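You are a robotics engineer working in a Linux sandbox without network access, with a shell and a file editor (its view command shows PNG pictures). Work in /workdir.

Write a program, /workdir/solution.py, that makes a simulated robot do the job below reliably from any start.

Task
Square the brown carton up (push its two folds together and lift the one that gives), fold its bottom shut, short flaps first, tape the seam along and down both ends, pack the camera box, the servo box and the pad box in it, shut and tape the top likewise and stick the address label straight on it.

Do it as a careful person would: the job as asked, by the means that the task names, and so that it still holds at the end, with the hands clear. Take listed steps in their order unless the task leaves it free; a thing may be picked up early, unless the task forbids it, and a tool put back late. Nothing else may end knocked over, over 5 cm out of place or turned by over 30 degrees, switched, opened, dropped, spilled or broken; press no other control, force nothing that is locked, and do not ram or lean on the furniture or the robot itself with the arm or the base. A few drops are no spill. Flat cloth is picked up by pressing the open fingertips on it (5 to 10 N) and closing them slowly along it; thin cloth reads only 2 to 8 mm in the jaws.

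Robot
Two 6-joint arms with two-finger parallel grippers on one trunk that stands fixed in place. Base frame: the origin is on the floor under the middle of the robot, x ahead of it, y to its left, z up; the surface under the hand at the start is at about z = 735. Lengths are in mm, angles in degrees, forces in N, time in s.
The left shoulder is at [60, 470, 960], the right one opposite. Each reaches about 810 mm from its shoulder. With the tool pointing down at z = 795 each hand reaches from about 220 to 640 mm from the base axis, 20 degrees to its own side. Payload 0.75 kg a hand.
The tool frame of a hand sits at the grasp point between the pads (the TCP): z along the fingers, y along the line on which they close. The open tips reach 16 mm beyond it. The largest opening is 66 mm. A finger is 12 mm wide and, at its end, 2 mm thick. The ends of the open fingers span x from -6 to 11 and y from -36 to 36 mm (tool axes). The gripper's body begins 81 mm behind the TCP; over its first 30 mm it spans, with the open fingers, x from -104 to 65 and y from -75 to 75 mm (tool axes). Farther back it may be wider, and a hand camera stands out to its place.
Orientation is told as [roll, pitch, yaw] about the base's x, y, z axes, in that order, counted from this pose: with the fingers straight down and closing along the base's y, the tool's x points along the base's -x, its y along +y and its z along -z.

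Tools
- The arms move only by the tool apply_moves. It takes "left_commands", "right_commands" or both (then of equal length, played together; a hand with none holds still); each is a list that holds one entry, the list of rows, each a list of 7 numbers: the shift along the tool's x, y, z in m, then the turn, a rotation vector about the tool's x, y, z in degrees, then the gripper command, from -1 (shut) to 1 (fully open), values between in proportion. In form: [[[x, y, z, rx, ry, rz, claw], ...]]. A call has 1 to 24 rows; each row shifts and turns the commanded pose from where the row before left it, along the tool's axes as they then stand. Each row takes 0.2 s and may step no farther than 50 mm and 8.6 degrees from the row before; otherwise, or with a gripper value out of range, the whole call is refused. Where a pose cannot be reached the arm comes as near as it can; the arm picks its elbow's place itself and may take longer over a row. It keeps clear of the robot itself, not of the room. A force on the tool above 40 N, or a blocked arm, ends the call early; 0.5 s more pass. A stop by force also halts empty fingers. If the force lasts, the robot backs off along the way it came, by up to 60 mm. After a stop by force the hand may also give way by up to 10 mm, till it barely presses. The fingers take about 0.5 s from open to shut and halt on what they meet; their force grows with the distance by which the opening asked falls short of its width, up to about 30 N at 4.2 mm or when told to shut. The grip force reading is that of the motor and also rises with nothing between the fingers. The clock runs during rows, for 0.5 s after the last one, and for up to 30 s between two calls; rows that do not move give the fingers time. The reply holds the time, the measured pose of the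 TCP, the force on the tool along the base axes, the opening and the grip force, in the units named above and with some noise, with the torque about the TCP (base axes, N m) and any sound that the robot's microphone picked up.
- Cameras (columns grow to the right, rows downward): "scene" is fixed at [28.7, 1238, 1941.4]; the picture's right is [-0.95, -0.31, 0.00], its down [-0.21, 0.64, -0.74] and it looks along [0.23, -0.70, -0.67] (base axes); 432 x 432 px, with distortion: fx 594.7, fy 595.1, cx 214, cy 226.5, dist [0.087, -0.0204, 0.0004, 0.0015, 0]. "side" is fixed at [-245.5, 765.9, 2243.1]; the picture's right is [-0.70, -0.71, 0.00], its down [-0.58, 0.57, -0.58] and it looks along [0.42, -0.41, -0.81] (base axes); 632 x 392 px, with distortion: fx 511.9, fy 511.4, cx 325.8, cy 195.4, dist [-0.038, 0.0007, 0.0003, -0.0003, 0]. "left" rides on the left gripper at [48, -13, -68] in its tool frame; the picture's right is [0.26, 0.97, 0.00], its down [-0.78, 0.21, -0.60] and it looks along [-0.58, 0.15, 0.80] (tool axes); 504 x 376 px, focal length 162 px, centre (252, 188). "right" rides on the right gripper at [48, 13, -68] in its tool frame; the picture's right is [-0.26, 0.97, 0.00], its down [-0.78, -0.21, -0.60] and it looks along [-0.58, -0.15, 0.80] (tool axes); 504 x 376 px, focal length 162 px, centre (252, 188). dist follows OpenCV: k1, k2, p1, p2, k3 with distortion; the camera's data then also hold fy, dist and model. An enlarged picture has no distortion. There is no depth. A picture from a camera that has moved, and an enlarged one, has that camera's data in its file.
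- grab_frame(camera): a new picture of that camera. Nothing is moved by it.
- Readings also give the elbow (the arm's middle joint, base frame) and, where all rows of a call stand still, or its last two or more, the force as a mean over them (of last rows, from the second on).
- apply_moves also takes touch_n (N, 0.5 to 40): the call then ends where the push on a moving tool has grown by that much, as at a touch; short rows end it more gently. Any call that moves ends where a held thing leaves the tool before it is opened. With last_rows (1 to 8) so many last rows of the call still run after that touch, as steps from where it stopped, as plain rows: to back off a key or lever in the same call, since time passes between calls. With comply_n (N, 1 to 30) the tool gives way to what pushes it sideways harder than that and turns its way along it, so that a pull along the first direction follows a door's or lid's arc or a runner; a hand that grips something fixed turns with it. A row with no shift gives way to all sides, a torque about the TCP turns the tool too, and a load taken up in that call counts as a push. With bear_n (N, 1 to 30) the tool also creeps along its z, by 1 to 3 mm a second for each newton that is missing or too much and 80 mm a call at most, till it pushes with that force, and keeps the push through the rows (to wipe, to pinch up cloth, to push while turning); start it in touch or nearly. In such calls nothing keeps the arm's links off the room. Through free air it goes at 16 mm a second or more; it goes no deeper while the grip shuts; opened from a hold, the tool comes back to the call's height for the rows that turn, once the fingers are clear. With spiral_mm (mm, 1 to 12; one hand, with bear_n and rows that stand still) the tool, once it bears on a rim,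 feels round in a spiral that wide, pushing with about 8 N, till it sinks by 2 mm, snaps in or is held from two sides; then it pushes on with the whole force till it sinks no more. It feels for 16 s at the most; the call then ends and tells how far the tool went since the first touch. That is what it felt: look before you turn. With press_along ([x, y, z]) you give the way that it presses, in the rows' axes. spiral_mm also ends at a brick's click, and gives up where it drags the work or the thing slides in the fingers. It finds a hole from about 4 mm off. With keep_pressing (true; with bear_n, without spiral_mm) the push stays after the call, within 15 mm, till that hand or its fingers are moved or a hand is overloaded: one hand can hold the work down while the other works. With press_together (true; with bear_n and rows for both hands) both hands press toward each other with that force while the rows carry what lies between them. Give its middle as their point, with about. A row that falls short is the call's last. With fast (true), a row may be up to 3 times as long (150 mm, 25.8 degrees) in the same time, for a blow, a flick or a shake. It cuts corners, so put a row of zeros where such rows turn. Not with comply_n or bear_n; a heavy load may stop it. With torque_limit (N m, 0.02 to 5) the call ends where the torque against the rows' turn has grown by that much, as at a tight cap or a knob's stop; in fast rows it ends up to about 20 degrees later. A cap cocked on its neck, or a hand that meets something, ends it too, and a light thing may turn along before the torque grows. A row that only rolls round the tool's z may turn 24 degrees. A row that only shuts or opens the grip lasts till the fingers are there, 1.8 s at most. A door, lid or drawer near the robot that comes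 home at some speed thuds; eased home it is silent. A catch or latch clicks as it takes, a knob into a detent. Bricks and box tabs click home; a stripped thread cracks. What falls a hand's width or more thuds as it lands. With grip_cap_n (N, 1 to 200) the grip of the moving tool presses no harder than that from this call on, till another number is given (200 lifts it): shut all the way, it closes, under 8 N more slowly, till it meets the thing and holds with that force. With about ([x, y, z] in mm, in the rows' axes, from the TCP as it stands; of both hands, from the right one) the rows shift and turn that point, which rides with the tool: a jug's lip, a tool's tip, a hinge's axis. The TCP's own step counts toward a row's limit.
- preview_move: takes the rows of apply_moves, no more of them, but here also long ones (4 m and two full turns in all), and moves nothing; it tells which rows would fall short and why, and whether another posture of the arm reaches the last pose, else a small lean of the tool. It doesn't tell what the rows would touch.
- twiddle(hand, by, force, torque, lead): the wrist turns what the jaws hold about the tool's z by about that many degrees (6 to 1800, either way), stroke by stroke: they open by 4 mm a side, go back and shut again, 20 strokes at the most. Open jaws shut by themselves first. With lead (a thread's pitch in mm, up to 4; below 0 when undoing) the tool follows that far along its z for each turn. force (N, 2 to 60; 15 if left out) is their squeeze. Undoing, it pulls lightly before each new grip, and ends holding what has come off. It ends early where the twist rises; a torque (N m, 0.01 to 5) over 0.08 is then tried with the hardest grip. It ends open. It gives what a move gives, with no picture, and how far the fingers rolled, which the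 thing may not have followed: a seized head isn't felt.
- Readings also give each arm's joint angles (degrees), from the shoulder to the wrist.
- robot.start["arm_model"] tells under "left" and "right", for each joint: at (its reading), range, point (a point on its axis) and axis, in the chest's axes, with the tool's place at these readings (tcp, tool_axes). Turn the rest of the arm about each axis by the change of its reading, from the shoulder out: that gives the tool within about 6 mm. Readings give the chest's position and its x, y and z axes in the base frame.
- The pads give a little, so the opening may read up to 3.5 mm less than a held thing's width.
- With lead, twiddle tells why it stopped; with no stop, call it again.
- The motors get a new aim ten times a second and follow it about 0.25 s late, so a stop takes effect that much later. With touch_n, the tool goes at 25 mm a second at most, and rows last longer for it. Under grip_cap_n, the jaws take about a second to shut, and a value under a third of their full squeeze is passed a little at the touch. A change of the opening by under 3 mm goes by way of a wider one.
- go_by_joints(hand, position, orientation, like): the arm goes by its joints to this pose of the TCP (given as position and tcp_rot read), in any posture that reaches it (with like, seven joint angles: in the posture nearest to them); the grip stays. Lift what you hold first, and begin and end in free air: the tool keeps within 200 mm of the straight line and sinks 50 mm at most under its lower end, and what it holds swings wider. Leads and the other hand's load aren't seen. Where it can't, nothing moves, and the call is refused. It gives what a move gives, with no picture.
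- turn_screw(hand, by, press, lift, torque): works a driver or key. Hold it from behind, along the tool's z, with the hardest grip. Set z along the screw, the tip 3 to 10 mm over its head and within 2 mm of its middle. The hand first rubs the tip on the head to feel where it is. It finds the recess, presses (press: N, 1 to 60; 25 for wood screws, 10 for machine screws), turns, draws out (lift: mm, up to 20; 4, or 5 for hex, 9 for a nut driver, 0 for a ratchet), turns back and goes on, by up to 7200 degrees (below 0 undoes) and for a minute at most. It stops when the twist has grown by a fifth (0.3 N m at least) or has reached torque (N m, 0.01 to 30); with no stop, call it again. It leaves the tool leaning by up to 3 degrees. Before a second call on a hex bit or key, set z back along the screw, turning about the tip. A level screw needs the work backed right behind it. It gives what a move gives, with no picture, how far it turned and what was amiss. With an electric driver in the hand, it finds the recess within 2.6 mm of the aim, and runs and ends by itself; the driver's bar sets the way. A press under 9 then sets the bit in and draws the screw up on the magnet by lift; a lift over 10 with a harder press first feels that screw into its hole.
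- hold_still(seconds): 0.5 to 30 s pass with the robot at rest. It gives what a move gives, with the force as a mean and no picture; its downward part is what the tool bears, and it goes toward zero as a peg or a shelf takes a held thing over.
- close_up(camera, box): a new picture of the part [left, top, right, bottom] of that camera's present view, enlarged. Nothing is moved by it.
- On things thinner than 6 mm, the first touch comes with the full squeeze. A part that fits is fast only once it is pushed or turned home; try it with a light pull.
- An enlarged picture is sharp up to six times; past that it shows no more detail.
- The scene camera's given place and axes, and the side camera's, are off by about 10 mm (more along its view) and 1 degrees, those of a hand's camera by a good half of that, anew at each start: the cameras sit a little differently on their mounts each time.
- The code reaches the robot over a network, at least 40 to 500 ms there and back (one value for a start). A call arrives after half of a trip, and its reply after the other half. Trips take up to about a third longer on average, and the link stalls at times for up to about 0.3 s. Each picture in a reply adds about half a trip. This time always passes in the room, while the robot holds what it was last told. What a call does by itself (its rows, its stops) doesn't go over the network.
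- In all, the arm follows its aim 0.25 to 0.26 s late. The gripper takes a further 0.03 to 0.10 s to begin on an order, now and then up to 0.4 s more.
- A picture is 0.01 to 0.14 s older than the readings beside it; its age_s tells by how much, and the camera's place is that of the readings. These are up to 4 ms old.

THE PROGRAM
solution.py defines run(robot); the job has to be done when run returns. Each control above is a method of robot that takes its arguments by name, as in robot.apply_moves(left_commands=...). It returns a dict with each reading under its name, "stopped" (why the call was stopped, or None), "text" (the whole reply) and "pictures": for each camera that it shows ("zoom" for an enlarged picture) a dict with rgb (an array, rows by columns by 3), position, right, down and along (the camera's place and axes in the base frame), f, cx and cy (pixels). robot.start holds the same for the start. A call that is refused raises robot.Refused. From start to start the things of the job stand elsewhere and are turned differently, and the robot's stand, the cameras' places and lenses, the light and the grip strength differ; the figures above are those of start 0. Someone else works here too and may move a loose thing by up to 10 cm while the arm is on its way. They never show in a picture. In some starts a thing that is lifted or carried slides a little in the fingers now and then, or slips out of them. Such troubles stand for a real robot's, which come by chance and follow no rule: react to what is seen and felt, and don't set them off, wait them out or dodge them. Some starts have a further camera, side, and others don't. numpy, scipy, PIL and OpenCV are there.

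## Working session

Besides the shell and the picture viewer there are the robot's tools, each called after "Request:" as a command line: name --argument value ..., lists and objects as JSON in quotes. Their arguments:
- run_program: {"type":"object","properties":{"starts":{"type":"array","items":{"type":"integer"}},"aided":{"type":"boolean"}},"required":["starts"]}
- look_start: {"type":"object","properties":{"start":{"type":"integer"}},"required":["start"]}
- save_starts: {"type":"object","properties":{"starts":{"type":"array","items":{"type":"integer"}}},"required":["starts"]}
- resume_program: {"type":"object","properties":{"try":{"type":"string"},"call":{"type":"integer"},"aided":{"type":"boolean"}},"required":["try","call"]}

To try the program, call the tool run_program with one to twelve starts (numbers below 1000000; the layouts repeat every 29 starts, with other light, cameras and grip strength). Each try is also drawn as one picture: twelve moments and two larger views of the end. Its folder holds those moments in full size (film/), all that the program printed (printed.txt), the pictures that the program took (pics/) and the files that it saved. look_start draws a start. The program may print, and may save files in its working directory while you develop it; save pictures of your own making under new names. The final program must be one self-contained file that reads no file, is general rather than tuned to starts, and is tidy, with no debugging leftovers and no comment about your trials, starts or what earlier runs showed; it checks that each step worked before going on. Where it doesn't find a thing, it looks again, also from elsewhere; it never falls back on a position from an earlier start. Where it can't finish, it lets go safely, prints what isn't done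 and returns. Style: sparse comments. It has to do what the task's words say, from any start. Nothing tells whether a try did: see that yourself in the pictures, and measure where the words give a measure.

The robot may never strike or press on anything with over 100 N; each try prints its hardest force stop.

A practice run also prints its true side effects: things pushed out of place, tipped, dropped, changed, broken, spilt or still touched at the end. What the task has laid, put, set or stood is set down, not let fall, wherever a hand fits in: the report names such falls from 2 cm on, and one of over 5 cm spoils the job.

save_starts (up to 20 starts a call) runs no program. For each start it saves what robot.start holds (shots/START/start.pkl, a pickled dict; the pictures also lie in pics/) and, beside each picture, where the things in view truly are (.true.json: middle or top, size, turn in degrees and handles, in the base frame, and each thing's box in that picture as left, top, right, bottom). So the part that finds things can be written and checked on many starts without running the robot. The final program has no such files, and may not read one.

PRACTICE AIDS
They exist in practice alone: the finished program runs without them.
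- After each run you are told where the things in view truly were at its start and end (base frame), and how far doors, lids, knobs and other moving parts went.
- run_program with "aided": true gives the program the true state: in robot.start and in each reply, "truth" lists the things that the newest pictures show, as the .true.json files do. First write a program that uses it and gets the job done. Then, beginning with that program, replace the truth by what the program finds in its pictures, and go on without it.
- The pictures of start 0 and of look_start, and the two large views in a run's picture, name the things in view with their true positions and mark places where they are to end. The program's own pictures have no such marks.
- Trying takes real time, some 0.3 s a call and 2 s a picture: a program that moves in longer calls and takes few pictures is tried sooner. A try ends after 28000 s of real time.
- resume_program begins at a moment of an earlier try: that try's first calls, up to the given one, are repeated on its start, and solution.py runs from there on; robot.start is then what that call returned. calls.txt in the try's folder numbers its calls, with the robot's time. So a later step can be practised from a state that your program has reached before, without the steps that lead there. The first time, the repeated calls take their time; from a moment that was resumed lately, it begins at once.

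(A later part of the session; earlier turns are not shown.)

```bash
cd /workdir; cat dev/src/a_geometry.py dev/src/b_vision.py
```

```text
"""Makes up a carton, packs three boxes in it, tapes it shut and labels it. Units: mm, degrees, N."""
import re
from itertools import product
from typing import Callable, NamedTuple

import cv2
import numpy as np
from scipy import ndimage
from scipy.spatial.transform import Rotation

LEFT, RIGHT = 'left', 'right'
SIDE = {LEFT: 1, RIGHT: -1}
OTHER = {LEFT: RIGHT, RIGHT: LEFT}
EX, EY, EZ = np.eye(3)
ZERO = np.zeros(3)
TABLE = 735.0
norm = np.linalg.norm


class Trouble(Exception):
    """A step did not go as planned."""


# ---------------------------------------------------------------- geometry

def vec(*values):
    return np.array(values, float)


def unit(v):
    return v / norm(v)


def sin(angle):
    return np.sin(np.radians(angle))


def cos(angle):
    return np.cos(np.radians(angle))


def level(heading):
    return vec(cos(heading), sin(heading), 0)


def heading(v):
    return np.degrees(np.arctan2(v[1], v[0]))


def wrap(angle, period=360):
    return (angle + period / 2) % period - period / 2


def turn(rotation_vector):
    return cv2.Rodrigues(np.radians(rotation_vector))[0]


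def turn_between(R0, R1):
    return np.degrees(Rotation.from_matrix(R0.T @ R1).as_rotvec())


def leaning(direction, angle):
    """Straight down, swung toward a level direction."""
    return direction * sin(angle) - EZ * cos(angle)


def aim(z, x):
    y = unit(np.cross(z, x))
    return np.c_[np.cross(y, unit(z)), y, unit(z)]


class Frame(NamedTuple):
    """A level frame with the axes e (along) and w (across, to the left of e)."""
    x: float
    y: float
    yaw: float
    z: float = TABLE

    @property
    def e(self):
        return level(self.yaw)

    @property
    def w(self):
        return level(self.yaw + 90)

    @property
    def R(self):
        return turn(self.yaw * EZ)

    def at(self, along=0, across=0, up=0):
        return vec(self.x, self.y, self.z + up) + along * self.e + across * self.w

    def shifted(self, along, across=0, yaw=0):
        return Frame(*self.at(along, across)[:2], self.yaw + yaw, self.z)

    def toward(self, other, share):
        return Frame(*(vec(*self) + share * (vec(*other) - vec(*self))))

    def near(self, other, mm, degrees):
        return np.hypot(self.x - other.x, self.y - other.y) < mm and abs(wrap(self.yaw - other.yaw, 180)) < degrees


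class Pose(NamedTuple):
    """Where a hand is to be, its opening (None keeps it) and the force that it is to exert."""
    hand: str
    p: np.ndarray
    R: np.ndarray
    jaw: float = None
    push: np.ndarray = ZERO

    def moved(self, shift):
        return self._replace(p=self.p + shift, push=ZERO)

    def opened(self, jaw):
        return self._replace(jaw=jaw)


TIP = vec(2.5, 0, 16)


def fingertip(hand, point, R, normal=ZERO, jaw=0, force=0):
    """The pose whose fingertips touch a surface with this outward normal."""
    stand_off = 5.1 * abs(normal @ R[:, 0]) + 2 * abs(normal @ R[:, 1])
    return Pose(hand, point + stand_off * normal - R @ TIP, R, jaw, -force * normal)


# ---------------------------------------------------------------- kinematics

UPPER_ARM, FOREARM, HAND = vec(59.55, 0, 300), 300.0, 200.0
LOWEST, HIGHEST = vec(-175, -104, 2, -175, -105, -175), vec(175, 70, 178, 175, 126, 175)
FLANGE = np.array([EZ, EY, -EX])
DOWN = np.diag([-1.0, 1.0, -1.0])


def shoulder(hand):
    return vec(60, 470 * SIDE[hand], 960)


def chain(hand, q):
    """The tool's place and axes, and the axis and a pivot of each joint."""
    mirror = -SIDE[hand]
    R1 = turn(mirror * q[0] * EZ)
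    R3 = R1 @ turn((q[1] + q[2] - 90) * EY)
    R4 = R3 @ turn(mirror * q[3] * EX)
    R6 = R4 @ turn(q[4] * EY) @ turn(mirror * q[5] * EX)
    base = shoulder(hand)
    elbow = base + R1 @ turn(q[1] * EY) @ UPPER_ARM
    wrist = elbow + FOREARM * R3[:, 0]
    axes = np.array([mirror * EZ, R1[:, 1], R1[:, 1], mirror * R3[:, 0], R4[:, 1], mirror * R6[:, 0]])
    return wrist + HAND * R6[:, 0], R6 @ FLANGE, axes, np.array([base, base, elbow, wrist, wrist, wrist])


def forward(hand, q):
    return Pose(hand, *chain(hand, q)[:2])


def wrist_reach(pose):
    return pose.p - HAND * pose.R[:, 2] - shoulder(pose.hand)


def postures(pose):
    """Both sets of joint angles that give a pose; out of reach, the arm is stretched toward it."""
    mirror, reach, upper = -SIDE[pose.hand], wrist_reach(pose), norm(UPPER_ARM)
    out, yaw = norm(reach[:2]), heading(reach)
    corner = (upper ** 2 + reach @ reach - FOREARM ** 2) / (2 * upper * norm(reach))
    lean = heading((reach[2], out)) - np.degrees(np.arccos(np.clip(corner, -1, 1)))
    slope = lean + wrap(heading((reach[2] - upper * cos(lean), out - upper * sin(lean))) - lean)
    lift = lean - heading(UPPER_ARM[::-2])
    M = (turn(yaw * EZ) @ turn((slope - 90) * EY)).T @ pose.R @ FLANGE.T
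    twist, bend, roll = heading((-M[2, 0], M[1, 0])), np.degrees(np.arccos(np.clip(M[0, 0], -1, 1))), heading(M[0, :0:-1])
    return [vec(mirror * yaw, lift, slope - lift, mirror * wrap(twist + flip), sign * bend, mirror * wrap(roll + flip))
            for flip, sign in ((0, 1), (180, -1))]


def inverse(pose, near):
    options = postures(pose)
    for q in options:
        q[3:] = near[3:] + wrap(q[3:] - near[3:])
    return min(options, key=lambda q: np.abs(q - near).sum())


def headroom(q):
    return min((q - LOWEST).min(), (HIGHEST - q).min())


def easiest_posture(path):
    """How far a path of poses keeps from joint limits and singularities, and the posture to begin it in."""
    steps = [path[0]]
    for a, b in zip(path, path[1:]):
        swing = turn_between(a.R, b.R)
        count = int(max(norm(b.p - a.p) / 60, norm(swing) / 15)) + 1
        steps += [Pose(a.hand, a.p + t * (b.p - a.p), a.R @ turn(t * swing)) for t in np.arange(1, count + 1) / count]
    rated = []
    for first in postures(path[0]):
        q, ease = first, 40
        for pose in steps:
            q = inverse(pose, q)
            ease = min(ease, headroom(q), abs(q[4]) - 5, (600 - norm(wrist_reach(pose))) / 2)
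        rated.append((ease, first))
    return max(rated, key=lambda r: r[0])


def within_reach(pose, axis=None, limit=588):
    """Leans the hand about its fingertips, if need be about a given axis, till the arm reaches it."""
    tip = pose.p + pose.R @ TIP
    for _ in range(45):
        reach = wrist_reach(pose)
        if norm(reach) < limit:
            break
        about = np.cross(pose.R[:, 2], reach)
        R = turn(unit(about) if axis is None else np.sign(about @ axis) * axis) @ pose.R
        pose = pose._replace(p=tip - R @ TIP, R=R)
    return pose


def torques(axes, pivots, point, force):
    return (axes * np.cross(point - pivots, force)).sum(1) / 1000


def levers(hand, q):
    """The joint torques of a unit weight each at the elbow, the wrist and the gripper."""
    p, R, axes, pivots = chain(hand, q)
    masses = (pivots[2], 2), (pivots[3], 3), (p - R @ vec(10, 0, 100), 6)
    return sum(torques(axes, pivots, point, -EZ) * (np.arange(6) < joints) for point, joints in masses)


# ---------------------------------------------------------------- shapes

class Solid:
    """A block or a disc about its own origin, with points and tangents along its edges."""

    def __init__(self, outline, height, step, is_round=False):
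        count = len(outline)
        self.is_round = is_round
        self.corners = np.array([(x, y, z) for z in (-height / 2, height / 2) for x, y in outline])
        self.half = np.abs(self.corners).max(0)
        edges = [(k + i, k + (i + 1) % count) for k in (0, count) for i in range(count)]
        points, tangents = [], []
        for a, b in self.corners[edges + [(i, i + count) for i in range(count)]]:
            pieces = round(norm(b - a) / step)
            points += [a + (b - a) * (i + .5) / pieces for i in range(pieces)]
            tangents += [unit(b - a)] * pieces
        self.points, self.tangents = np.array(points), np.array(tangents)

    def distance(self, points):
        beyond = np.abs(points) - self.half
        if self.is_round:
            beyond = np.stack([norm(points[..., :2], axis=-1) - self.half[0], beyond[..., 2]], -1)
        return norm(np.maximum(beyond, 0), axis=-1) + np.minimum(beyond.max(-1), 0)


def block(x, y, z, step=10):
    return Solid(vec((-x, -y), (x, -y), (x, y), (-x, y)) / 2, z, step)


def disc(radius, height, step=8):
    return Solid([radius * level(a)[:2] for a in range(0, 360, 12)], height, step, True)


def placed(parts, R, origin):
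    """A shape is a list of parts: (solid, axes, middle)."""
    return [(solid, R @ axes, origin + R @ middle) for solid, axes, middle in parts]


def upright(solid, *middle):
    return solid, np.eye(3), vec(*middle)


def edge_points(parts):
    return np.vstack([solid.points @ axes.T + middle for solid, axes, middle in parts])


def distance(parts, points):
    return np.min([solid.distance((points - middle) @ axes) for solid, axes, middle in parts], 0)


CARD, FLAP, LONG, SHORT = 3.5, 76, 220, 150
END, FLANK = LONG / 2 + CARD / 2, SHORT / 2 + CARD / 2
RIM_BOTTOM_UP, RIM_UPRIGHT = TABLE + 176.5, TABLE + 102.5
WALLS = block(LONG, CARD, 101, 12), block(SHORT, CARD, 94, 12)
FLAPS = block(LONG - 3, CARD, FLAP, 12), block(SHORT - 8, CARD, FLAP, 12)


def carton(shear, upper, lower):
    """The tube along z. Walls count anticlockwise from the long one at -y; a flap folded inward is at 90."""
    parts, corner = [], -LONG / 2 * EX - SHORT / 2 * level(shear)
    for i, direction in enumerate((0, shear, 180, 180 + shear)):
        wall, axes = WALLS[i % 2], turn(direction * EZ)
        middle = corner + axes @ vec(wall.half[0], -CARD / 2, 0)
        corner = corner + 2 * wall.half[0] * axes[:, 0]
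        parts.append((wall, axes, middle))
        for end, angle in ((1, upper[i]), (-1, lower[i])):
            flap = axes @ turn(-end * angle * EX)
            parts.append((FLAPS[i % 2], flap, middle + end * (wall.half[2] * EZ + FLAP / 2 * flap[:, 2])))
    return parts


def lying_carton(x):
    """x: the middle and heading of the wall on the table, and the angle of the short walls."""
    frame, shear = Frame(*x[:3]), x[3]
    middle = frame.at(SHORT / 2 * cos(shear), 0, CARD + SHORT / 2 * sin(shear))
    return placed(carton(shear, [0] * 4, [0] * 4), np.c_[frame.e, EZ, -frame.w], middle)


def standing_carton(x, rim):
    """x: middle, heading, shear and the angles of the upper flaps."""
    frame, lower = Frame(*x[:3], rim), 90 * (rim == RIM_UPRIGHT)
    return placed(carton(x[3], x[4:], [lower] * 4), frame.R, frame.at(up=-50.5))


GUN_HEIGHT, LABEL_HEIGHT = TABLE + 29, TABLE + 75
GUN_RED = [upright(block(129, 20.5, 28, 6), -87, -17, -1.4), upright(disc(38.3, 3), 38, 10.5, 23.4)]
GUN_BODY = [GUN_RED[0], upright(disc(53, 58, 12), 38, 10.5, 0), upright(block(75, 45, 56, 12), 116.5, -40, 0)]
GUN_GRIP, GUN_ROLLER, GUN_IN_HAND = vec(-35, -16.5, 0), vec(142, -49, 0), np.diag([1.0, -1.0, -1.0])
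LABEL = [upright(block(100, 76, .3, 5), 0, 0, 0)]
FEEDER = [upright(block(120, 118, 75), 33, 0, -37.5)]
BOXES = {'camera box': (90, 52, 34), 'servo box': (75, 45, 40), 'pad box': (65, 42, 32)}
GRIPPER = [upright(block(56, 150, 30, 20), 0, 0, -96), upright(block(17, 44, 20, 20), 56.5, 0, -80),
           upright(block(49, 42, 40, 20), -79.5, 0, -115), upright(block(60, 70, 110, 25), 0, 0, -165)]
GRIPPER_POINTS = np.vstack([edge_points(GRIPPER)] + [solid.corners + middle for solid, _, middle in GRIPPER])


def hand_points(pose):
    gap = 33 if pose.jaw is None else pose.jaw / 2
    fingers = [TIP + (x * (5.1 + .2 * back), y * (gap + 2 + .41 * back), -back)
               for back, x, y in product((0, 20, 40, 60), (-1, 1), (-1, 1))]
    return np.vstack([GRIPPER_POINTS, fingers]) @ pose.R.T + pose.p


# ---------------------------------------------------------------- colours

def tint(rgb):
    rgb = rgb + 3
    total = rgb.sum(-1)
    return (rgb[..., 0] - rgb[..., 2]) / total, rgb[..., 1] / total - 1 / 3, total


def brown(rgb):
    warm, green, total = tint(rgb)
    return (warm > .085) & (green > -.05) & (green < .04) & (total > 90)


def blue(rgb):
    warm, green, total = tint(rgb)
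    return (warm < -.06) & (np.abs(green + .005) < .025) & (total > 90)


def red(rgb):
    warm, green, total = tint(rgb)
    pure = rgb[..., 1] - rgb[..., 2] < .25 * (rgb[..., 0] - rgb[..., 2])
    return (warm > .14) & (green < -.05) & pure & (total > 60)


def teal(rgb):
    warm, green, total = tint(rgb)
    return (warm < -.12) & (green > .04) & (total > 50)


def purple(rgb):
    warm, green, total = tint(rgb)
    return (warm < -.1) & (green < -.05) & (total > 50)


def white(rgb):
    warm, green, total = tint(rgb)
    return (np.abs(warm - .01) < .06) & (np.abs(green) < .025) & (total > 430)


def black(rgb):
    return (rgb.sum(-1) < 200) & (np.ptp(rgb, axis=-1) < 8 + .2 * rgb.max(-1))


def either(*colours):
    return lambda rgb: np.any([colour(rgb) for colour in colours], 0)


def neither(*colours):
    return lambda rgb: ~np.any([colour(rgb) for colour in colours], 0)


class Look(NamedTuple):
    """A thing's telling colour, and the colours inside and outside its outline."""
    colour: Callable
    inside: Callable
    outside: Callable


FLAT_LOOK = Look(brown, brown, blue)
CARTON_LOOK = Look(brown, brown, neither(brown, black))
GUN_LOOK = Look(red, red, neither(red, black))
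LABEL_LOOK = Look(white, white, neither(white))
BOX_LOOKS = {name: Look(colour, either(colour, white), either(blue, brown))
             for name, colour in zip(BOXES, (teal, purple, red))}


# ---------------------------------------------------------------- vision

FIXED_ERRORS = [12, 12, 12, 1, 1, 1]
ARM_ERRORS = [5, 5, 5, .6, .6, .6, .8, .6, .5, 3, 1.5, 3]
PICTURE_ERRORS = [.7, .7, .7, .1, .1, .1]
CELL = 5
GRID = np.stack(np.meshgrid(np.arange(150, 950, CELL), np.arange(-700, 750, CELL), [0.0], indexing='ij'), -1)[:, :, 0]


class Rig:
    """Corrections to each camera's mount (shift, turn) and, for the hands, to the joint readings."""

    def __init__(self, cameras):
        self.slots, self.spread = {}, []
        for camera in cameras:
            errors = ARM_ERRORS if camera in SIDE else FIXED_ERRORS
            self.slots[camera] = slice(len(self.spread), len(self.spread) + len(errors))
            self.spread = self.spread + errors
        self.values = np.zeros(len(self.spread))

    def __getitem__(self, camera):
        return self.values[self.slots[camera]]


class View:
    """A picture and the corrected place of its camera."""

    def __init__(self, rig, camera, picture, joints=None):
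        self.rig, self.camera, self.joints = rig, camera, joints
        self.rgb = picture['rgb'].astype('f4')
        self.size = vec(*self.rgb.shape[1::-1])
        self.focal, self.centre = float(picture['f']), vec(picture['cx'], picture['cy']) - .5
        u, _, v = np.linalg.svd(np.c_[picture['right'], picture['down'], picture['along']])
        p, R = (ZERO, np.eye(3)) if joints is None else chain(camera, joints)[:2]
        self.mount = R.T @ (vec(*picture['position']) - p), R.T @ u @ v
        self.place(np.zeros(6))

    def place(self, slack):
        errors, self.slack = self.rig[self.camera], slack
        self.carrier = (ZERO, np.eye(3)) if self.joints is None else chain(self.camera, self.joints + errors[6:])
        p, R = self.carrier[:2]
        self.position = p + R @ (self.mount[0] + errors[:3]) + slack[:3]
        self.R = turn(slack[3:]) @ R @ turn(errors[3:6]) @ self.mount[1]

    def jacobian(self):
        """How the camera shifts and turns with the rig's values."""
        J = np.zeros((6, len(self.rig.values)))
        own = J[:, self.rig.slots[self.camera]]
        own[:3, :3] = own[3:, 3:6] = self.carrier[1]
        if self.joints is not None:
            axes, pivots = self.carrier[2:]
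            own[:, 6:] = np.c_[np.radians(np.cross(axes, self.position - pivots)), axes].T
        return J

    def project(self, points):
        d = (points - self.position) @ self.R
        return d[..., :2] / np.maximum(d[..., 2:], 1) * self.focal + self.centre, d[..., 2]

    def sample(self, pixels):
        flat = pixels.reshape(-1, pixels.shape[-2], 2).astype('f4')
        rgb = cv2.remap(self.rgb, flat[..., 0], flat[..., 1], cv2.INTER_LINEAR, borderValue=0)
        return rgb.reshape(*pixels.shape[:-1], 3)

    def colours(self, points):
        return self.sample(self.project(points)[0])

    def outline(self, parts):
        """The indices of the edge points on the silhouette, their pixels, outward normals and depths."""
        points = edge_points(parts)
        pixels, depth = self.project(points)
        along = self.project(points + np.vstack([solid.tangents @ axes.T for solid, axes, _ in parts]))[0] - pixels
        seen = np.flatnonzero((depth > 25) & (pixels > 2).all(1) & (pixels < self.size - 3).all(1))
        normals = along[seen, ::-1] * vec(1, -1) / np.maximum(norm(along[seen], axis=1, keepdims=True), 1e-9)
        probes = pixels[seen] + vec(.2, 3, -.2, -3)[:, None, None] * normals
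        covered = np.zeros(probes.shape[:2], bool)
        for solid, axes, middle in parts:
            corners, z = self.project(np.vstack([solid.corners, solid.points]) @ axes.T + middle)
            corners = corners[z > 15] if z.min() < 15 else corners[:len(solid.corners)]
            if len(corners) > 2:
                hull = corners[cv2.convexHull(corners.astype('f4'), returnPoints=False)[:, 0]]
                inward = (np.roll(hull, -1, 0) - hull)[:, ::-1] * vec(-1, 1)
                covered |= (probes @ inward.T >= (hull * inward).sum(1)).all(-1)
        ahead, behind = covered[:2].any(0), covered[2:].any(0)
        normals[ahead] *= -1
        on = ahead != behind
        return seen[on], pixels[seen[on]], normals[on], depth[seen[on]]

    def match(self, parts, look, reach):
        """The silhouette points that have a fitting colour edge within reach, its pixels and its normals."""
        index, pixels, normals, depth = self.outline(parts)
        self.expected = len(index)
        if not len(index):
            return index, pixels, normals
        reach = (reach * self.focal / depth)[:, None]
        step = np.maximum(reach / 14, .7)
        rgb = self.sample(pixels[:, None] + (np.arange(-17, 18) * step)[..., None] * normals[:, None])
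        away = np.abs(np.arange(-14, 15)) * step / (reach + 1)
        score = norm(rgb[:, 2:-4] - rgb[:, 4:-2], axis=2) * (1 - .4 * away) * (away < 1)
        score *= look.inside(rgb[:, :-6]) & look.outside(rgb[:, 6:])
        rows, best = np.arange(len(index)), score.argmax(1)
        ramp = rgb[rows[:, None], best[:, None] + np.arange(7)] - rgb[rows, best + 6][:, None]
        share = np.clip((ramp * ramp[:, :1]).sum(2) / np.maximum((ramp[:, :1] ** 2).sum(2), 1), 0, 1)
        edge = pixels + (best - 17.5 + share.sum(1))[:, None] * step * normals
        found = score[rows, best] > 8
        return index[found], edge[found], normals[found]


def fit(views, shape, look, guess, spread, reaches=(16, 8, 4, 2.5), rig=None):
    """Fits the parameters of a shape, and the rig if given, to the edges in the views.

    Returns them with the share of the outline that each view confirms."""
    guess, x, count = vec(*guess), vec(*guess), len(guess)
    shared = count + (len(rig.values) if rig else 0)
    prior = np.r_[spread, rig.spread if rig else [], PICTURE_ERRORS * len(views)] ** -2.0
    for view in views:
        view.place(np.zeros(6))
    for reach in reaches:
        matches = [view.match(shape(x), look, reach) for view in views]
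        for _ in range(3):
            points = edge_points(shape(x))
            slopes = np.stack([edge_points(shape(x + .01 * d)) - points for d in np.eye(count)], -1) / .01
            normal, support = np.diag(prior), np.zeros(len(views))
            gradient = prior * np.concatenate([x - guess, rig.values if rig else []] + [v.slack for v in views])
            for i, (view, (index, edge, across)) in enumerate(zip(views, matches)):
                pixels, depth = view.project(points[index])
                miss, scale = ((pixels - edge) * across).sum(1), view.focal / depth
                pull = np.c_[across * view.focal, -((pixels - view.centre) * across).sum(1)] / depth[:, None] @ view.R.T
                camera = -np.c_[pull, np.radians(np.cross(points[index] - view.position, pull))]
                J = np.c_[np.einsum('ni,nij->nj', pull, slopes[index]), camera @ view.jacobian()[:, :shared - count], camera]
                weight = 1 / (np.maximum(.5, reach / 5 * scale) ** 2 + miss ** 2)
                at = np.r_[:shared, shared + 6 * i:shared + 6 * i + 6]
                normal[np.ix_(at, at)] += J.T @ (J * weight[:, None])
                gradient[at] += J.T @ (weight * miss)
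                support[i] = (np.abs(miss) < 2 * scale).sum() / max(view.expected, 20)
            step = -np.linalg.solve(normal, gradient)
            x += step[:count]
            if rig:
                rig.values += step[count:shared]
            for view, change in zip(views, step[shared:].reshape(-1, 6)):
                view.place(view.slack + change)
    return x, support


def search(views, shape, look, yaws, near, allowed):
    """The place (x, y, yaw) in the allowed cells where a shape's shadow best covers its colour."""
    plane = GRID + near[2] * EZ
    seen = [view.colours(plane) for view in views]
    seen = [.6 * look.inside(rgb).astype('f4') + .4 * look.colour(rgb).astype('f4') for rgb in seen]
    best = []
    for yaw in yaws:
        parts = shape(vec(near[0], near[1], yaw))
        score = np.zeros(plane.shape[:2], 'f4')
        for view, mask in zip(views, seen):
            stamp = np.zeros((141, 141), 'u1')
            for solid, axes, middle in parts:
                rays = solid.corners @ axes.T + middle - view.position
                shadow = view.position + rays * (near[2] - view.position[2]) / np.minimum(rays[:, 2:], -20)
                cv2.fillConvexPoly(stamp, cv2.convexHull(((shadow - near)[:, 1::-1] / CELL + 70.5).astype('i4')), 1)
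            kernel = (2.0 * stamp - cv2.dilate(stamp, np.ones((7, 7), 'u1'))) / max(stamp.sum(), 1)
            score += cv2.filter2D(mask, -1, kernel.astype('f4'), borderType=cv2.BORDER_CONSTANT)
        cell = np.unravel_index(np.where(allowed, score, -9).argmax(), score.shape)
        best.append((score[cell], *plane[cell][:2], yaw))
    return vec(*max(best)[1:])
```

```bash
cd /workdir; cat dev/src/c_motion.py dev/src/d_poses.py
```

```text
# ---------------------------------------------------------------- motion

GIVE = vec(.35, .28, .12, .8, .3, 4)  # degrees per N m
DETOURS = (12, 0), (25, 0), (12, 25), (25, 25), (25, 50), (40, 50)


def claw(opening):
    return float(np.clip(opening / 33 - 1, -1, 1))


def between(q0, q1, step):
    count = int(np.abs(q1 - q0).max() / step) + 1
    return [q0 + t * (q1 - q0) for t in np.arange(1, count + 1) / count]


class Arm:
    """Turns true joint angles into commands that allow for the joints' offsets, sag and friction."""

    def __init__(self, hand, rig):
        self.hand, self.rig = hand, rig
        self.jaw, self.weight, self.contact = 66, 0, TIP
        self.way = np.zeros(6)

    def restart(self, q, command):
        self.q, self.command, self.trim, self.push = q, command, np.zeros(6), ZERO

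    @property
    def goal(self):
        return forward(self.hand, self.q)._replace(jaw=self.jaw, push=self.push)

    def solve(self, pose, near):
        q = inverse(pose, near)
        if headroom(q) < 0 or norm(forward(self.hand, q).p - pose.p) > 2:
            raise Trouble(f'the {self.hand} hand cannot reach {pose.p.round()}')
        return q

    def corrected(self):
        p, R, axes, pivots = chain(self.hand, self.q)
        own, load = levers(self.hand, self.q), torques(axes, pivots, p + 60 * R[:, 0], -self.weight * EZ)
        sag = own * vec(0, 1.05, .5, 5, 3, 0) + vec(.04, .2, .1, 0, -.08, .1) + GIVE * load
        friction = vec(.22, .4 + .75 * abs(own[1]) + .13 * abs(load[1]), .5, .22, .32, .3)
        lead = GIVE * torques(axes, pivots, p + R @ self.contact, self.push)
        q = self.q - self.rig[self.hand][6:] - sag + friction * self.way + self.trim + lead
        return np.clip(q, LOWEST + .3, HIGHEST - .3)

    def row(self, q, jaw, push):
        self.way = np.clip(self.way + (q - self.q) / .15, -1, 1)
        self.trim *= np.exp(-np.abs(q - self.q) / 10)
        self.q, self.jaw, self.push = q, jaw, push
        was, to = self.command, forward(self.hand, self.corrected())
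        shift, swing = was.R.T @ (to.p - was.p), turn_between(was.R, to.R)
        shift, swing = shift / max(1, norm(shift) / 49.5), swing / max(1, norm(swing) / 8.55)
        self.command = Pose(self.hand, was.p + was.R @ shift, was.R @ turn(swing))
        return [*(shift / 1000).tolist(), *swing.tolist(), claw(jaw)]


class Body:
    """The robot's arms and cameras."""

    def __init__(self, robot):
        self.robot, self.reply, self.heard = robot, robot.start, []
        pictures = robot.start['pictures']
        self.rig = Rig(dict.fromkeys([*SIDE, *pictures]))
        self.fixed = [View(self.rig, camera, pictures[camera]) for camera in pictures if camera not in SIDE]
        self.arms = {hand: Arm(hand, self.rig) for hand in SIDE}
        self.restart()

    def call(self, control, **arguments):
        try:
            reply = getattr(self.robot, control)(**arguments)
        except self.robot.Refused as refusal:
            raise Trouble(str(refusal))
        self.reply = {**self.reply, **reply}
        for sounds in re.findall(r'heard: (.*)', reply['text']):
            self.heard += re.findall(r'\w+', sounds)
        return reply

    def reading(self, hand):
        R = Rotation.from_euler('xyz', self.reply[hand + '_tcp_rot'], degrees=True).as_matrix() @ DOWN
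        return Pose(hand, vec(*self.reply[hand + '_position']), R)

    def read_joints(self, hand):
        return inverse(self.reading(hand), np.delete(vec(*self.reply[hand + '_joint angles']), 2))

    def joints(self, hand):
        return self.read_joints(hand) + self.rig[hand][6:]

    def pose(self, hand):
        return forward(hand, self.joints(hand))

    def opening(self, hand):
        return self.reply[hand + '_opening']

    def restart(self):
        for hand, arm in self.arms.items():
            arm.restart(self.joints(hand), self.reading(hand))

    def check(self, hands):
        if self.reply['stopped']:
            self.restart()
            raise Trouble(self.reply['stopped'])
        for hand in hands:
            if norm(self.pose(hand).p - self.arms[hand].goal.p) > 35:
                raise Trouble(f'the {hand} hand is held back')

    def send(self, tracks):
        for i in range(0, max(map(len, tracks.values())), 24):
            self.call('apply_moves', **{hand + '_commands': [[self.arms[hand].row(*step) for step in track[i:i + 24]]]
                                        for hand, track in tracks.items()})
            self.check(tracks)

    def go(self, *legs, speed=150):
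        """Moves in straight lines; a leg is one pose, or a list of one for each hand."""
        legs = [[leg] if isinstance(leg, Pose) else leg for leg in legs]
        now = {pose.hand: self.arms[pose.hand].goal for leg in legs for pose in leg}
        joints, tracks = {hand: self.arms[hand].q for hand in now}, {hand: [] for hand in now}
        for leg in legs:
            to = {**now, **{pose.hand: pose.opened(now[pose.hand].jaw) if pose.jaw is None else pose for pose in leg}}
            swing = {hand: turn_between(now[hand].R, to[hand].R) for hand in now}
            count = 1 + int(max(max(norm(to[hand].p - was.p) / (.2 * speed), norm(swing[hand]) / min(7, speed / 12),
                                    norm(to[hand].push - was.push) / 4) for hand, was in now.items()))
            for t in np.arange(1, count + 1) / count:
                poses = [Pose(hand, was.p + t * (to[hand].p - was.p), was.R @ turn(t * swing[hand])) for hand, was in now.items()]
                solved = {pose.hand: self.arms[pose.hand].solve(pose, joints[pose.hand]) for pose in poses}
                rows = 1 + int(max(np.abs(solved[hand] - joints[hand]).max() for hand in now) / 10)
                for (hand, was), k in product(now.items(), np.arange(1, rows + 1) / rows):
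                    push = was.push + t * (to[hand].push - was.push)
                    tracks[hand].append((joints[hand] + k * (solved[hand] - joints[hand]), to[hand].jaw, push))
                joints = solved
            now = to
        self.send(tracks)

    def swing(self, hand, *stops):
        """Moves by the joints through postures, smoothly enough for a load."""
        track = [self.arms[hand].q]
        for q in stops:
            poses = [forward(hand, track[-1] + t * (q - track[-1])) for t in np.linspace(0, 1, 9)]
            rows = 8 * max(max(norm(a.p - b.p) / 40, norm(turn_between(a.R, b.R)) / 7.5) for a, b in zip(poses, poses[1:]))
            track += between(track[-1], q, min(10, np.abs(q - track[-1]).max() / (rows + 1) + .01))
        self.send({hand: [(q, self.arms[hand].jaw, ZERO) for q in track[1:]]})

    def jump(self, hand, q):
        arm = self.arms[hand]
        was = dict(vars(arm))
        arm.way = np.sign(q - self.joints(hand))
        arm.restart(q, None)
        like = arm.corrected()
        arm.command = forward(hand, like)
        angles = Rotation.from_matrix(arm.command.R @ DOWN).as_euler('xyz', degrees=True)
        try:
            self.call('go_by_joints', hand=hand, position=arm.command.p.tolist(), orientation=angles.tolist(),
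                      like=np.insert(like, 2, 0).tolist())
        except Trouble:
            vars(arm).update(was)
            raise
        self.check([hand])

    def travel(self, hand, goal, gap):
        """Moves the empty hand to a posture, by a detour where the direct way passes too near to things."""
        arm, other = self.arms[hand], self.arms[OTHER[hand]].goal
        start, other_hand = arm.q, placed(GRIPPER, other.R, other.p)

        def room(joints):
            points = np.vstack([hand_points(forward(hand, q).opened(arm.jaw)) for q in joints])
            return min(gap(points).min(), distance(other_hand, points).min() - 15, points[:, 2].min() - TABLE)

        routes = [[goal]] + [[q - vec(out, lift, 0, 0, 0, 0) for q in (start, goal)] + [goal] for lift, out in DETOURS]
        wanted, rated = min(30, .8 * room([start, goal]) - 2), []
        for route in routes:
            rated.append((room([q for a, b in zip([start] + route, route) for q in between(a, b, 4)]), route))
            if rated[-1][0] >= wanted:
                break
        for stop in max(rated, key=lambda r: r[0])[1]:
            if np.abs(stop - arm.q).max() > .5:
                for q in between(arm.q, stop, 100):
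                    self.jump(hand, q)

    def settle(self, *hands):
        """Trims away what the free hands lack of their goals."""
        for _ in range(3):
            off = [hand for hand in hands if norm(self.pose(hand).p - self.arms[hand].goal.p) > 1.2]
            if not off:
                return
            for hand in off:
                arm, lack = self.arms[hand], self.arms[hand].q - self.joints(hand)
                lack *= np.abs(lack) > .1
                arm.trim += .8 * lack
                arm.way = np.where(lack * arm.way < 0, .4 * arm.way + .6 * np.sign(lack), arm.way)
            self.send({hand: [(self.arms[hand].q, self.arms[hand].jaw, ZERO)] for hand in off})

    def jaws(self, hand, opening):
        arm = self.arms[hand]
        self.send({hand: [(arm.q, opening, arm.push)] * 4})
        return self.opening(hand)

    def wait(self, seconds):
        self.call('hold_still', seconds=seconds)

    def view(self, hand):
        picture = self.call('grab_frame', camera=hand)['pictures'][hand]
        return View(self.rig, hand, picture, self.read_joints(hand))

    def look(self, point, radius, hands=SIDE):
        """Views from the hands, and of the place from each fixed camera that has it in its picture."""
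        views = [self.view(hand) for hand in hands]
        for wide in self.fixed:
            wide.place(np.zeros(6))
            pixel, depth = wide.project(point)
            low, high = (np.clip(pixel + k * radius * wide.focal / depth, 0, wide.size) for k in (-1, 1))
            if (high - low).min() > 30:
                zoom = self.call('close_up', camera=wide.camera, box=[int(v) for v in (*low, *high)])
                views.append(View(self.rig, wide.camera, zoom['pictures']['zoom']))
        return views


# ---------------------------------------------------------------- the bench

class Kind(NamedTuple):
    """A loose thing: the parts it is known by, its bulk, the height of its origin and the hand on its side."""
    parts: list
    bulk: list
    z: float
    look: Look
    yaws: range
    hand: str


def box_kind(name, size):
    parts = [upright(block(*size, 5), 0, 0, 0)]
    return Kind(parts, parts, TABLE + size[2] / 2, BOX_LOOKS[name], range(0, 180, 12), LEFT)


FLAT = placed(lying_carton((0, 0, 0, 2)), np.eye(3), -TABLE * EZ)
KINDS = {'carton': Kind(FLAT, [upright(block(377, 253, 12, 25), 75, 0, 6)], TABLE, FLAT_LOOK, range(-176, 0, 8), LEFT),
         'tape gun': Kind(GUN_RED, GUN_BODY, GUN_HEIGHT, GUN_LOOK, range(-180, 180, 10), RIGHT),
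         'label': Kind(LABEL, FEEDER, LABEL_HEIGHT, LABEL_LOOK, range(-90, 90, 10), RIGHT),
         **{name: box_kind(name, size) for name, size in BOXES.items()}}


def put(parts, frame):
    return placed(parts, frame.R, frame.at())


class Bench:
    """The room that things take up. Till it is mapped, the table counts as full."""

    def __init__(self):
        self.field, self.edge = None, None
        self.bulk = {'robot': [upright(block(370, 1200, 100, 100), 0, 0, 783)],
                     'unknown': [upright(block(800, 1500, 90, 100), 600, 0, 780),
                                 upright(block(400, 1500, 300, 100), 790, 0, 880)]}

    def map(self, views):
        """Where no view shows the table and no known thing lies, something stands that rises away from its foot."""
        del self.bulk['unknown']
        table = GRID + TABLE * EZ
        votes = sum(blue(view.colours(table)) * (1 if view.camera in SIDE else 2) for view in views)
        ahead = np.abs(GRID[0, :, 1]) < 450
        self.edge = GRID[((votes > 1)[:, ahead].mean(1) > .25).argmax(), 0, 0]
        taken = (votes < 2) & (self.gap(table + 15 * EZ) > 25) & (GRID[..., 0] > self.edge + 20)
        taken = ndimage.binary_opening(taken, iterations=2, border_value=1)
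        height = taken * np.minimum(25 + 2 * CELL * ndimage.distance_transform_edt(taken), 280)
        self.field = ndimage.distance_transform_edt(height[::2, ::2, None] <= np.arange(0, 400, 2 * CELL), 2 * CELL)

    def gap(self, points, *ignored):
        gaps = distance([part for name, parts in self.bulk.items() if name not in ignored for part in parts], points)
        if self.field is None:
            return gaps
        cells = np.moveaxis(points - GRID[0, 0] - TABLE * EZ, -1, 0) / (2 * CELL)
        return np.minimum(gaps, ndimage.map_coordinates(self.field, cells, order=1, mode='nearest') - CELL)


# ---------------------------------------------------------------- poses

def resting(hand):
    return Pose(hand, vec(330, 320 * SIDE[hand], 1040), aim(vec(.05, -.76 * SIDE[hand], -.65), -EX))


def lookout(hand, x=340, y=340):
    return Pose(hand, vec(x, y * SIDE[hand], 1020), aim(leaning(EX, 15), -EX))


def calibration_postures(hand, target, gap):
    """Postures of wide variety that look at the target, each followed by the one nearest to it."""
    random, found = np.random.default_rng(0), []
    while len(found) < 12:
        p = vec(random.uniform(280, 520), target[1] + SIDE[hand] * random.uniform(-120, 380), random.uniform(880, 1030))
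        z = unit(target - p + vec(*random.normal(0, 50, 2), 0))
        pose = Pose(hand, p, aim(z, level(random.uniform(0, 360))))
        q = postures(pose)[int(random.random() < .3)]
        if z[2] < -.35 and min(headroom(q), abs(q[4]) - 4, q[2] - 20) > 10 and gap(hand_points(pose)).min() > 25:
            found.append(q)
    ordered = [postures(lookout(hand))[0]]
    while found:
        ordered.append(found.pop(int(np.argmin([norm(q - ordered[-1]) for q in found]))))
    return ordered[1:]


def pressing(hand, point, force=0, jaw=0):
    """Fingertips on a level surface, the hand leaning toward its shoulder."""
    away = level(heading(point - shoulder(hand)))
    R = within_reach(fingertip(hand, point, aim(leaning(away, 10), -away)), limit=575).R
    return fingertip(hand, point, R, EZ, jaw, force)


def dragging(flat, up, force=0):
    return [pressing(hand, flat.at(along, 0, 8 + up), force) for hand, along in ((LEFT, -60), (RIGHT, 190))]


def stopping(flat, hand, angle, inward=0):
    """The fingertip that keeps the carton from sliding; it climbs as the wall next to it rises."""
    share = np.clip((angle - 40) / 45, 0, 1)
    R = aim(leaning(flat.e, 25 + 18 * share), -flat.w * SIDE[hand])
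    along = inward - LONG / 2 + 30 * share * cos(angle) / sin(angle)
    return fingertip(hand, flat.at(along, 0, 1.5 + 30 * share), R, EZ)


def lifting(flat, hand, angle, off=0):
    """The fingertip under the wall that ends in the fold that gives."""
    radial, normal = flat.e * cos(angle) + EZ * sin(angle), flat.e * sin(angle) - EZ * cos(angle)
    R = aim(leaning(-flat.e, 30 + 35 * np.clip((angle - 45) / 90, 0, 1)), flat.e)
    return fingertip(hand, flat.at(LONG / 2 + 5, 0, CARD) + 140 * radial + (CARD + off) * normal, R, normal)


def clamping(middle, roll, gap, force=0):
    """Both open hands against the short walls, rolled about the carton's length."""
    poses = []
    for hand in SIDE:
        inward = middle.e * SIDE[hand]
        R = turn(roll * middle.e) @ aim(leaning(inward, 55), EZ)
        poses.append(fingertip(hand, middle.at() - (LONG / 2 + CARD + gap) * inward, R, -inward, 66, force))
    return poses


def tucking(rim, inside, up):
    """Both hands at the short flaps, so far inside of their hinges and above them."""
    poses = []
    for hand in SIDE:
        inward = rim.e * SIDE[hand]
        point = rim.at(0, -8 * (rim.z == RIM_UPRIGHT), up - CARD) - (END - inside) * inward
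        poses.append(within_reach(fingertip(hand, point, aim(leaning(inward, 12), -rim.w)), rim.e, 590))
    return poses


def on_long_flap(rim, hand, R, angle, radius, face):
    """A fingertip on the outer (1) or inner (-1) face of the long flap on the hand's side."""
    inward = -rim.w * SIDE[hand]
    radial, normal = inward * sin(angle) + EZ * cos(angle), face * (EZ * sin(angle) - inward * cos(angle))
    return fingertip(hand, rim.at() - FLANK * inward + radius * radial + 2 * normal, R, normal)


def folding(rim, angle, radius=55):
    return [on_long_flap(rim, LEFT, aim(leaning(level(rim.yaw - 40), 50), -EZ), angle, radius, 1),
            on_long_flap(rim, RIGHT, aim(leaning(level(rim.yaw + 70), 30), EZ), angle, radius, 1)]


def spreading(rim, angle, radius=52):
    return [on_long_flap(rim, hand, aim(leaning(-rim.w * SIDE[hand], 10), level(rim.yaw + x)), angle, radius, -1)
            for hand, x in ((LEFT, -90), (RIGHT, 105))]


def pinching(rim, up, jaw):
    """The left hand at the top edge of the upright long flap on its side."""
    return Pose(LEFT, rim.at(-60, FLANK, 56.5 + up), aim(leaning(rim.e, 50), -EZ), jaw)


def flipping(middle, roll, tilt, gap, force=0):
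    """The left fingertips as a pivot on one long wall, the open right hand turning the other."""
    w, reach = middle.w, SHORT / 2 + CARD + gap
    pivot = aim(leaning(level(middle.yaw - 65), 54), -middle.e)
    crank = turn((roll + 20) * w) @ aim(leaning(w, 90 - tilt), EZ)
    return [fingertip(LEFT, middle.at(0, reach), pivot, w, 0, force),
            fingertip(RIGHT, middle.at(0, -reach), crank, -w, 66, force)]


def on_top(rim, along, across, up):
    return rim.at(along, across, CARD / 2 + up)


def holding(rim, up, force=0):
    """The open left hand on both long flaps."""
    return fingertip(LEFT, on_top(rim, -45, 0, up), aim(leaning(level(rim.yaw - 10), 27), -EZ), EZ, 66, force)


def steadying(rim, up, force=0):
    """The left fingertips on the top, beside the tape."""
    return fingertip(LEFT, on_top(rim, 28, 48, up), aim(leaning(level(rim.yaw - 75), 32), -EZ), EZ, 0, force)


class Grip(NamedTuple):
    """A held thing's axes and origin in the tool's frame."""
    R: np.ndarray
    p: np.ndarray

    def pose(self, hand, R, origin, jaw=None):
        """The hand's pose that gives the thing these axes and this origin."""
        tool = R @ self.R.T
        return Pose(hand, origin - tool @ self.p, tool, jaw)

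    def slid(self, x, z, pitch, twist=0):
        R = turn(vec(0, pitch, twist))
        return Grip(R @ self.R, R @ self.p + vec(x, 0, z))


GUN_GRIPPED = Grip(GUN_IN_HAND, -GUN_IN_HAND @ GUN_GRIP)
GUN_WEIGHT = 4.2
WRIST_OVER = vec(25, -5, 105, -25, 10, -20)


def rolling(rim, grip, along, up, lean, push=ZERO, twist=0):
    """The gun upright with its roller's axis at a place over the seam; twist makes up for the pads' give."""
    ahead = rim.e * sin(lean) - EZ * cos(lean)
    R = np.c_[ahead, np.cross(ahead, rim.w), -rim.w]
    pose = grip.pose(RIGHT, R, on_top(rim, along, 0, up) - R @ GUN_ROLLER)
    return pose._replace(R=turn(-twist * rim.w) @ pose.R, push=push)


def carried_points(pose, grip, parts):
    return edge_points(placed(placed(parts, *grip), pose.R, pose.p))


# Along and across the carton, and the hand's lean away from the nearer wall.
SEATS = {'camera box': (31, 10, 0), 'servo box': (-30, -36.5, 10), 'pad box': (-30, 41.5, -10)}
FLOOR = TABLE + 2 * CARD


def box_grips(name, height):
    lean = turn(SEATS[name][2] * EY)
    tools = [lean @ DOWN @ turn(roll * EZ) for roll in (0, 180)]
    return [Grip(tool.T, -tool.T @ vec(0, 0, height / 2 + 1)) for tool in tools]


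def packing(rim, name, grip, height):
    """From over the carton's side down to the box's seat."""
    along, across, _ = SEATS[name]
    seat = FLOOR + height / 2 + .5 - rim.z
    places = (-15, 120, 105), (-10, 0, 95), (.4 * along, .6 * across, seat + 62), (along, across, seat + 46), (along, across, seat)
    return [within_reach(grip.pose(LEFT, turn((rim.yaw + 90) * EZ), rim.at(*place)), limit=594) for place in places]


def label_pinch(edge, roll, along, up, jaw=None):
    """The right hand at the near edge of a label, its jaws above and below it."""
    ahead = leaning(edge.e, 58)
    R = aim(ahead * cos(40) + edge.w * sin(40), edge.w) @ turn(roll * EZ)
    return fingertip(RIGHT, edge.at(along, 0, up), R, jaw=jaw)


def dabbing(rim, along, across, up, force=0):
    return fingertip(LEFT, on_top(rim, along, across, up), aim(leaning(level(rim.yaw - 70), 30), -EZ), EZ, 0, force)
```

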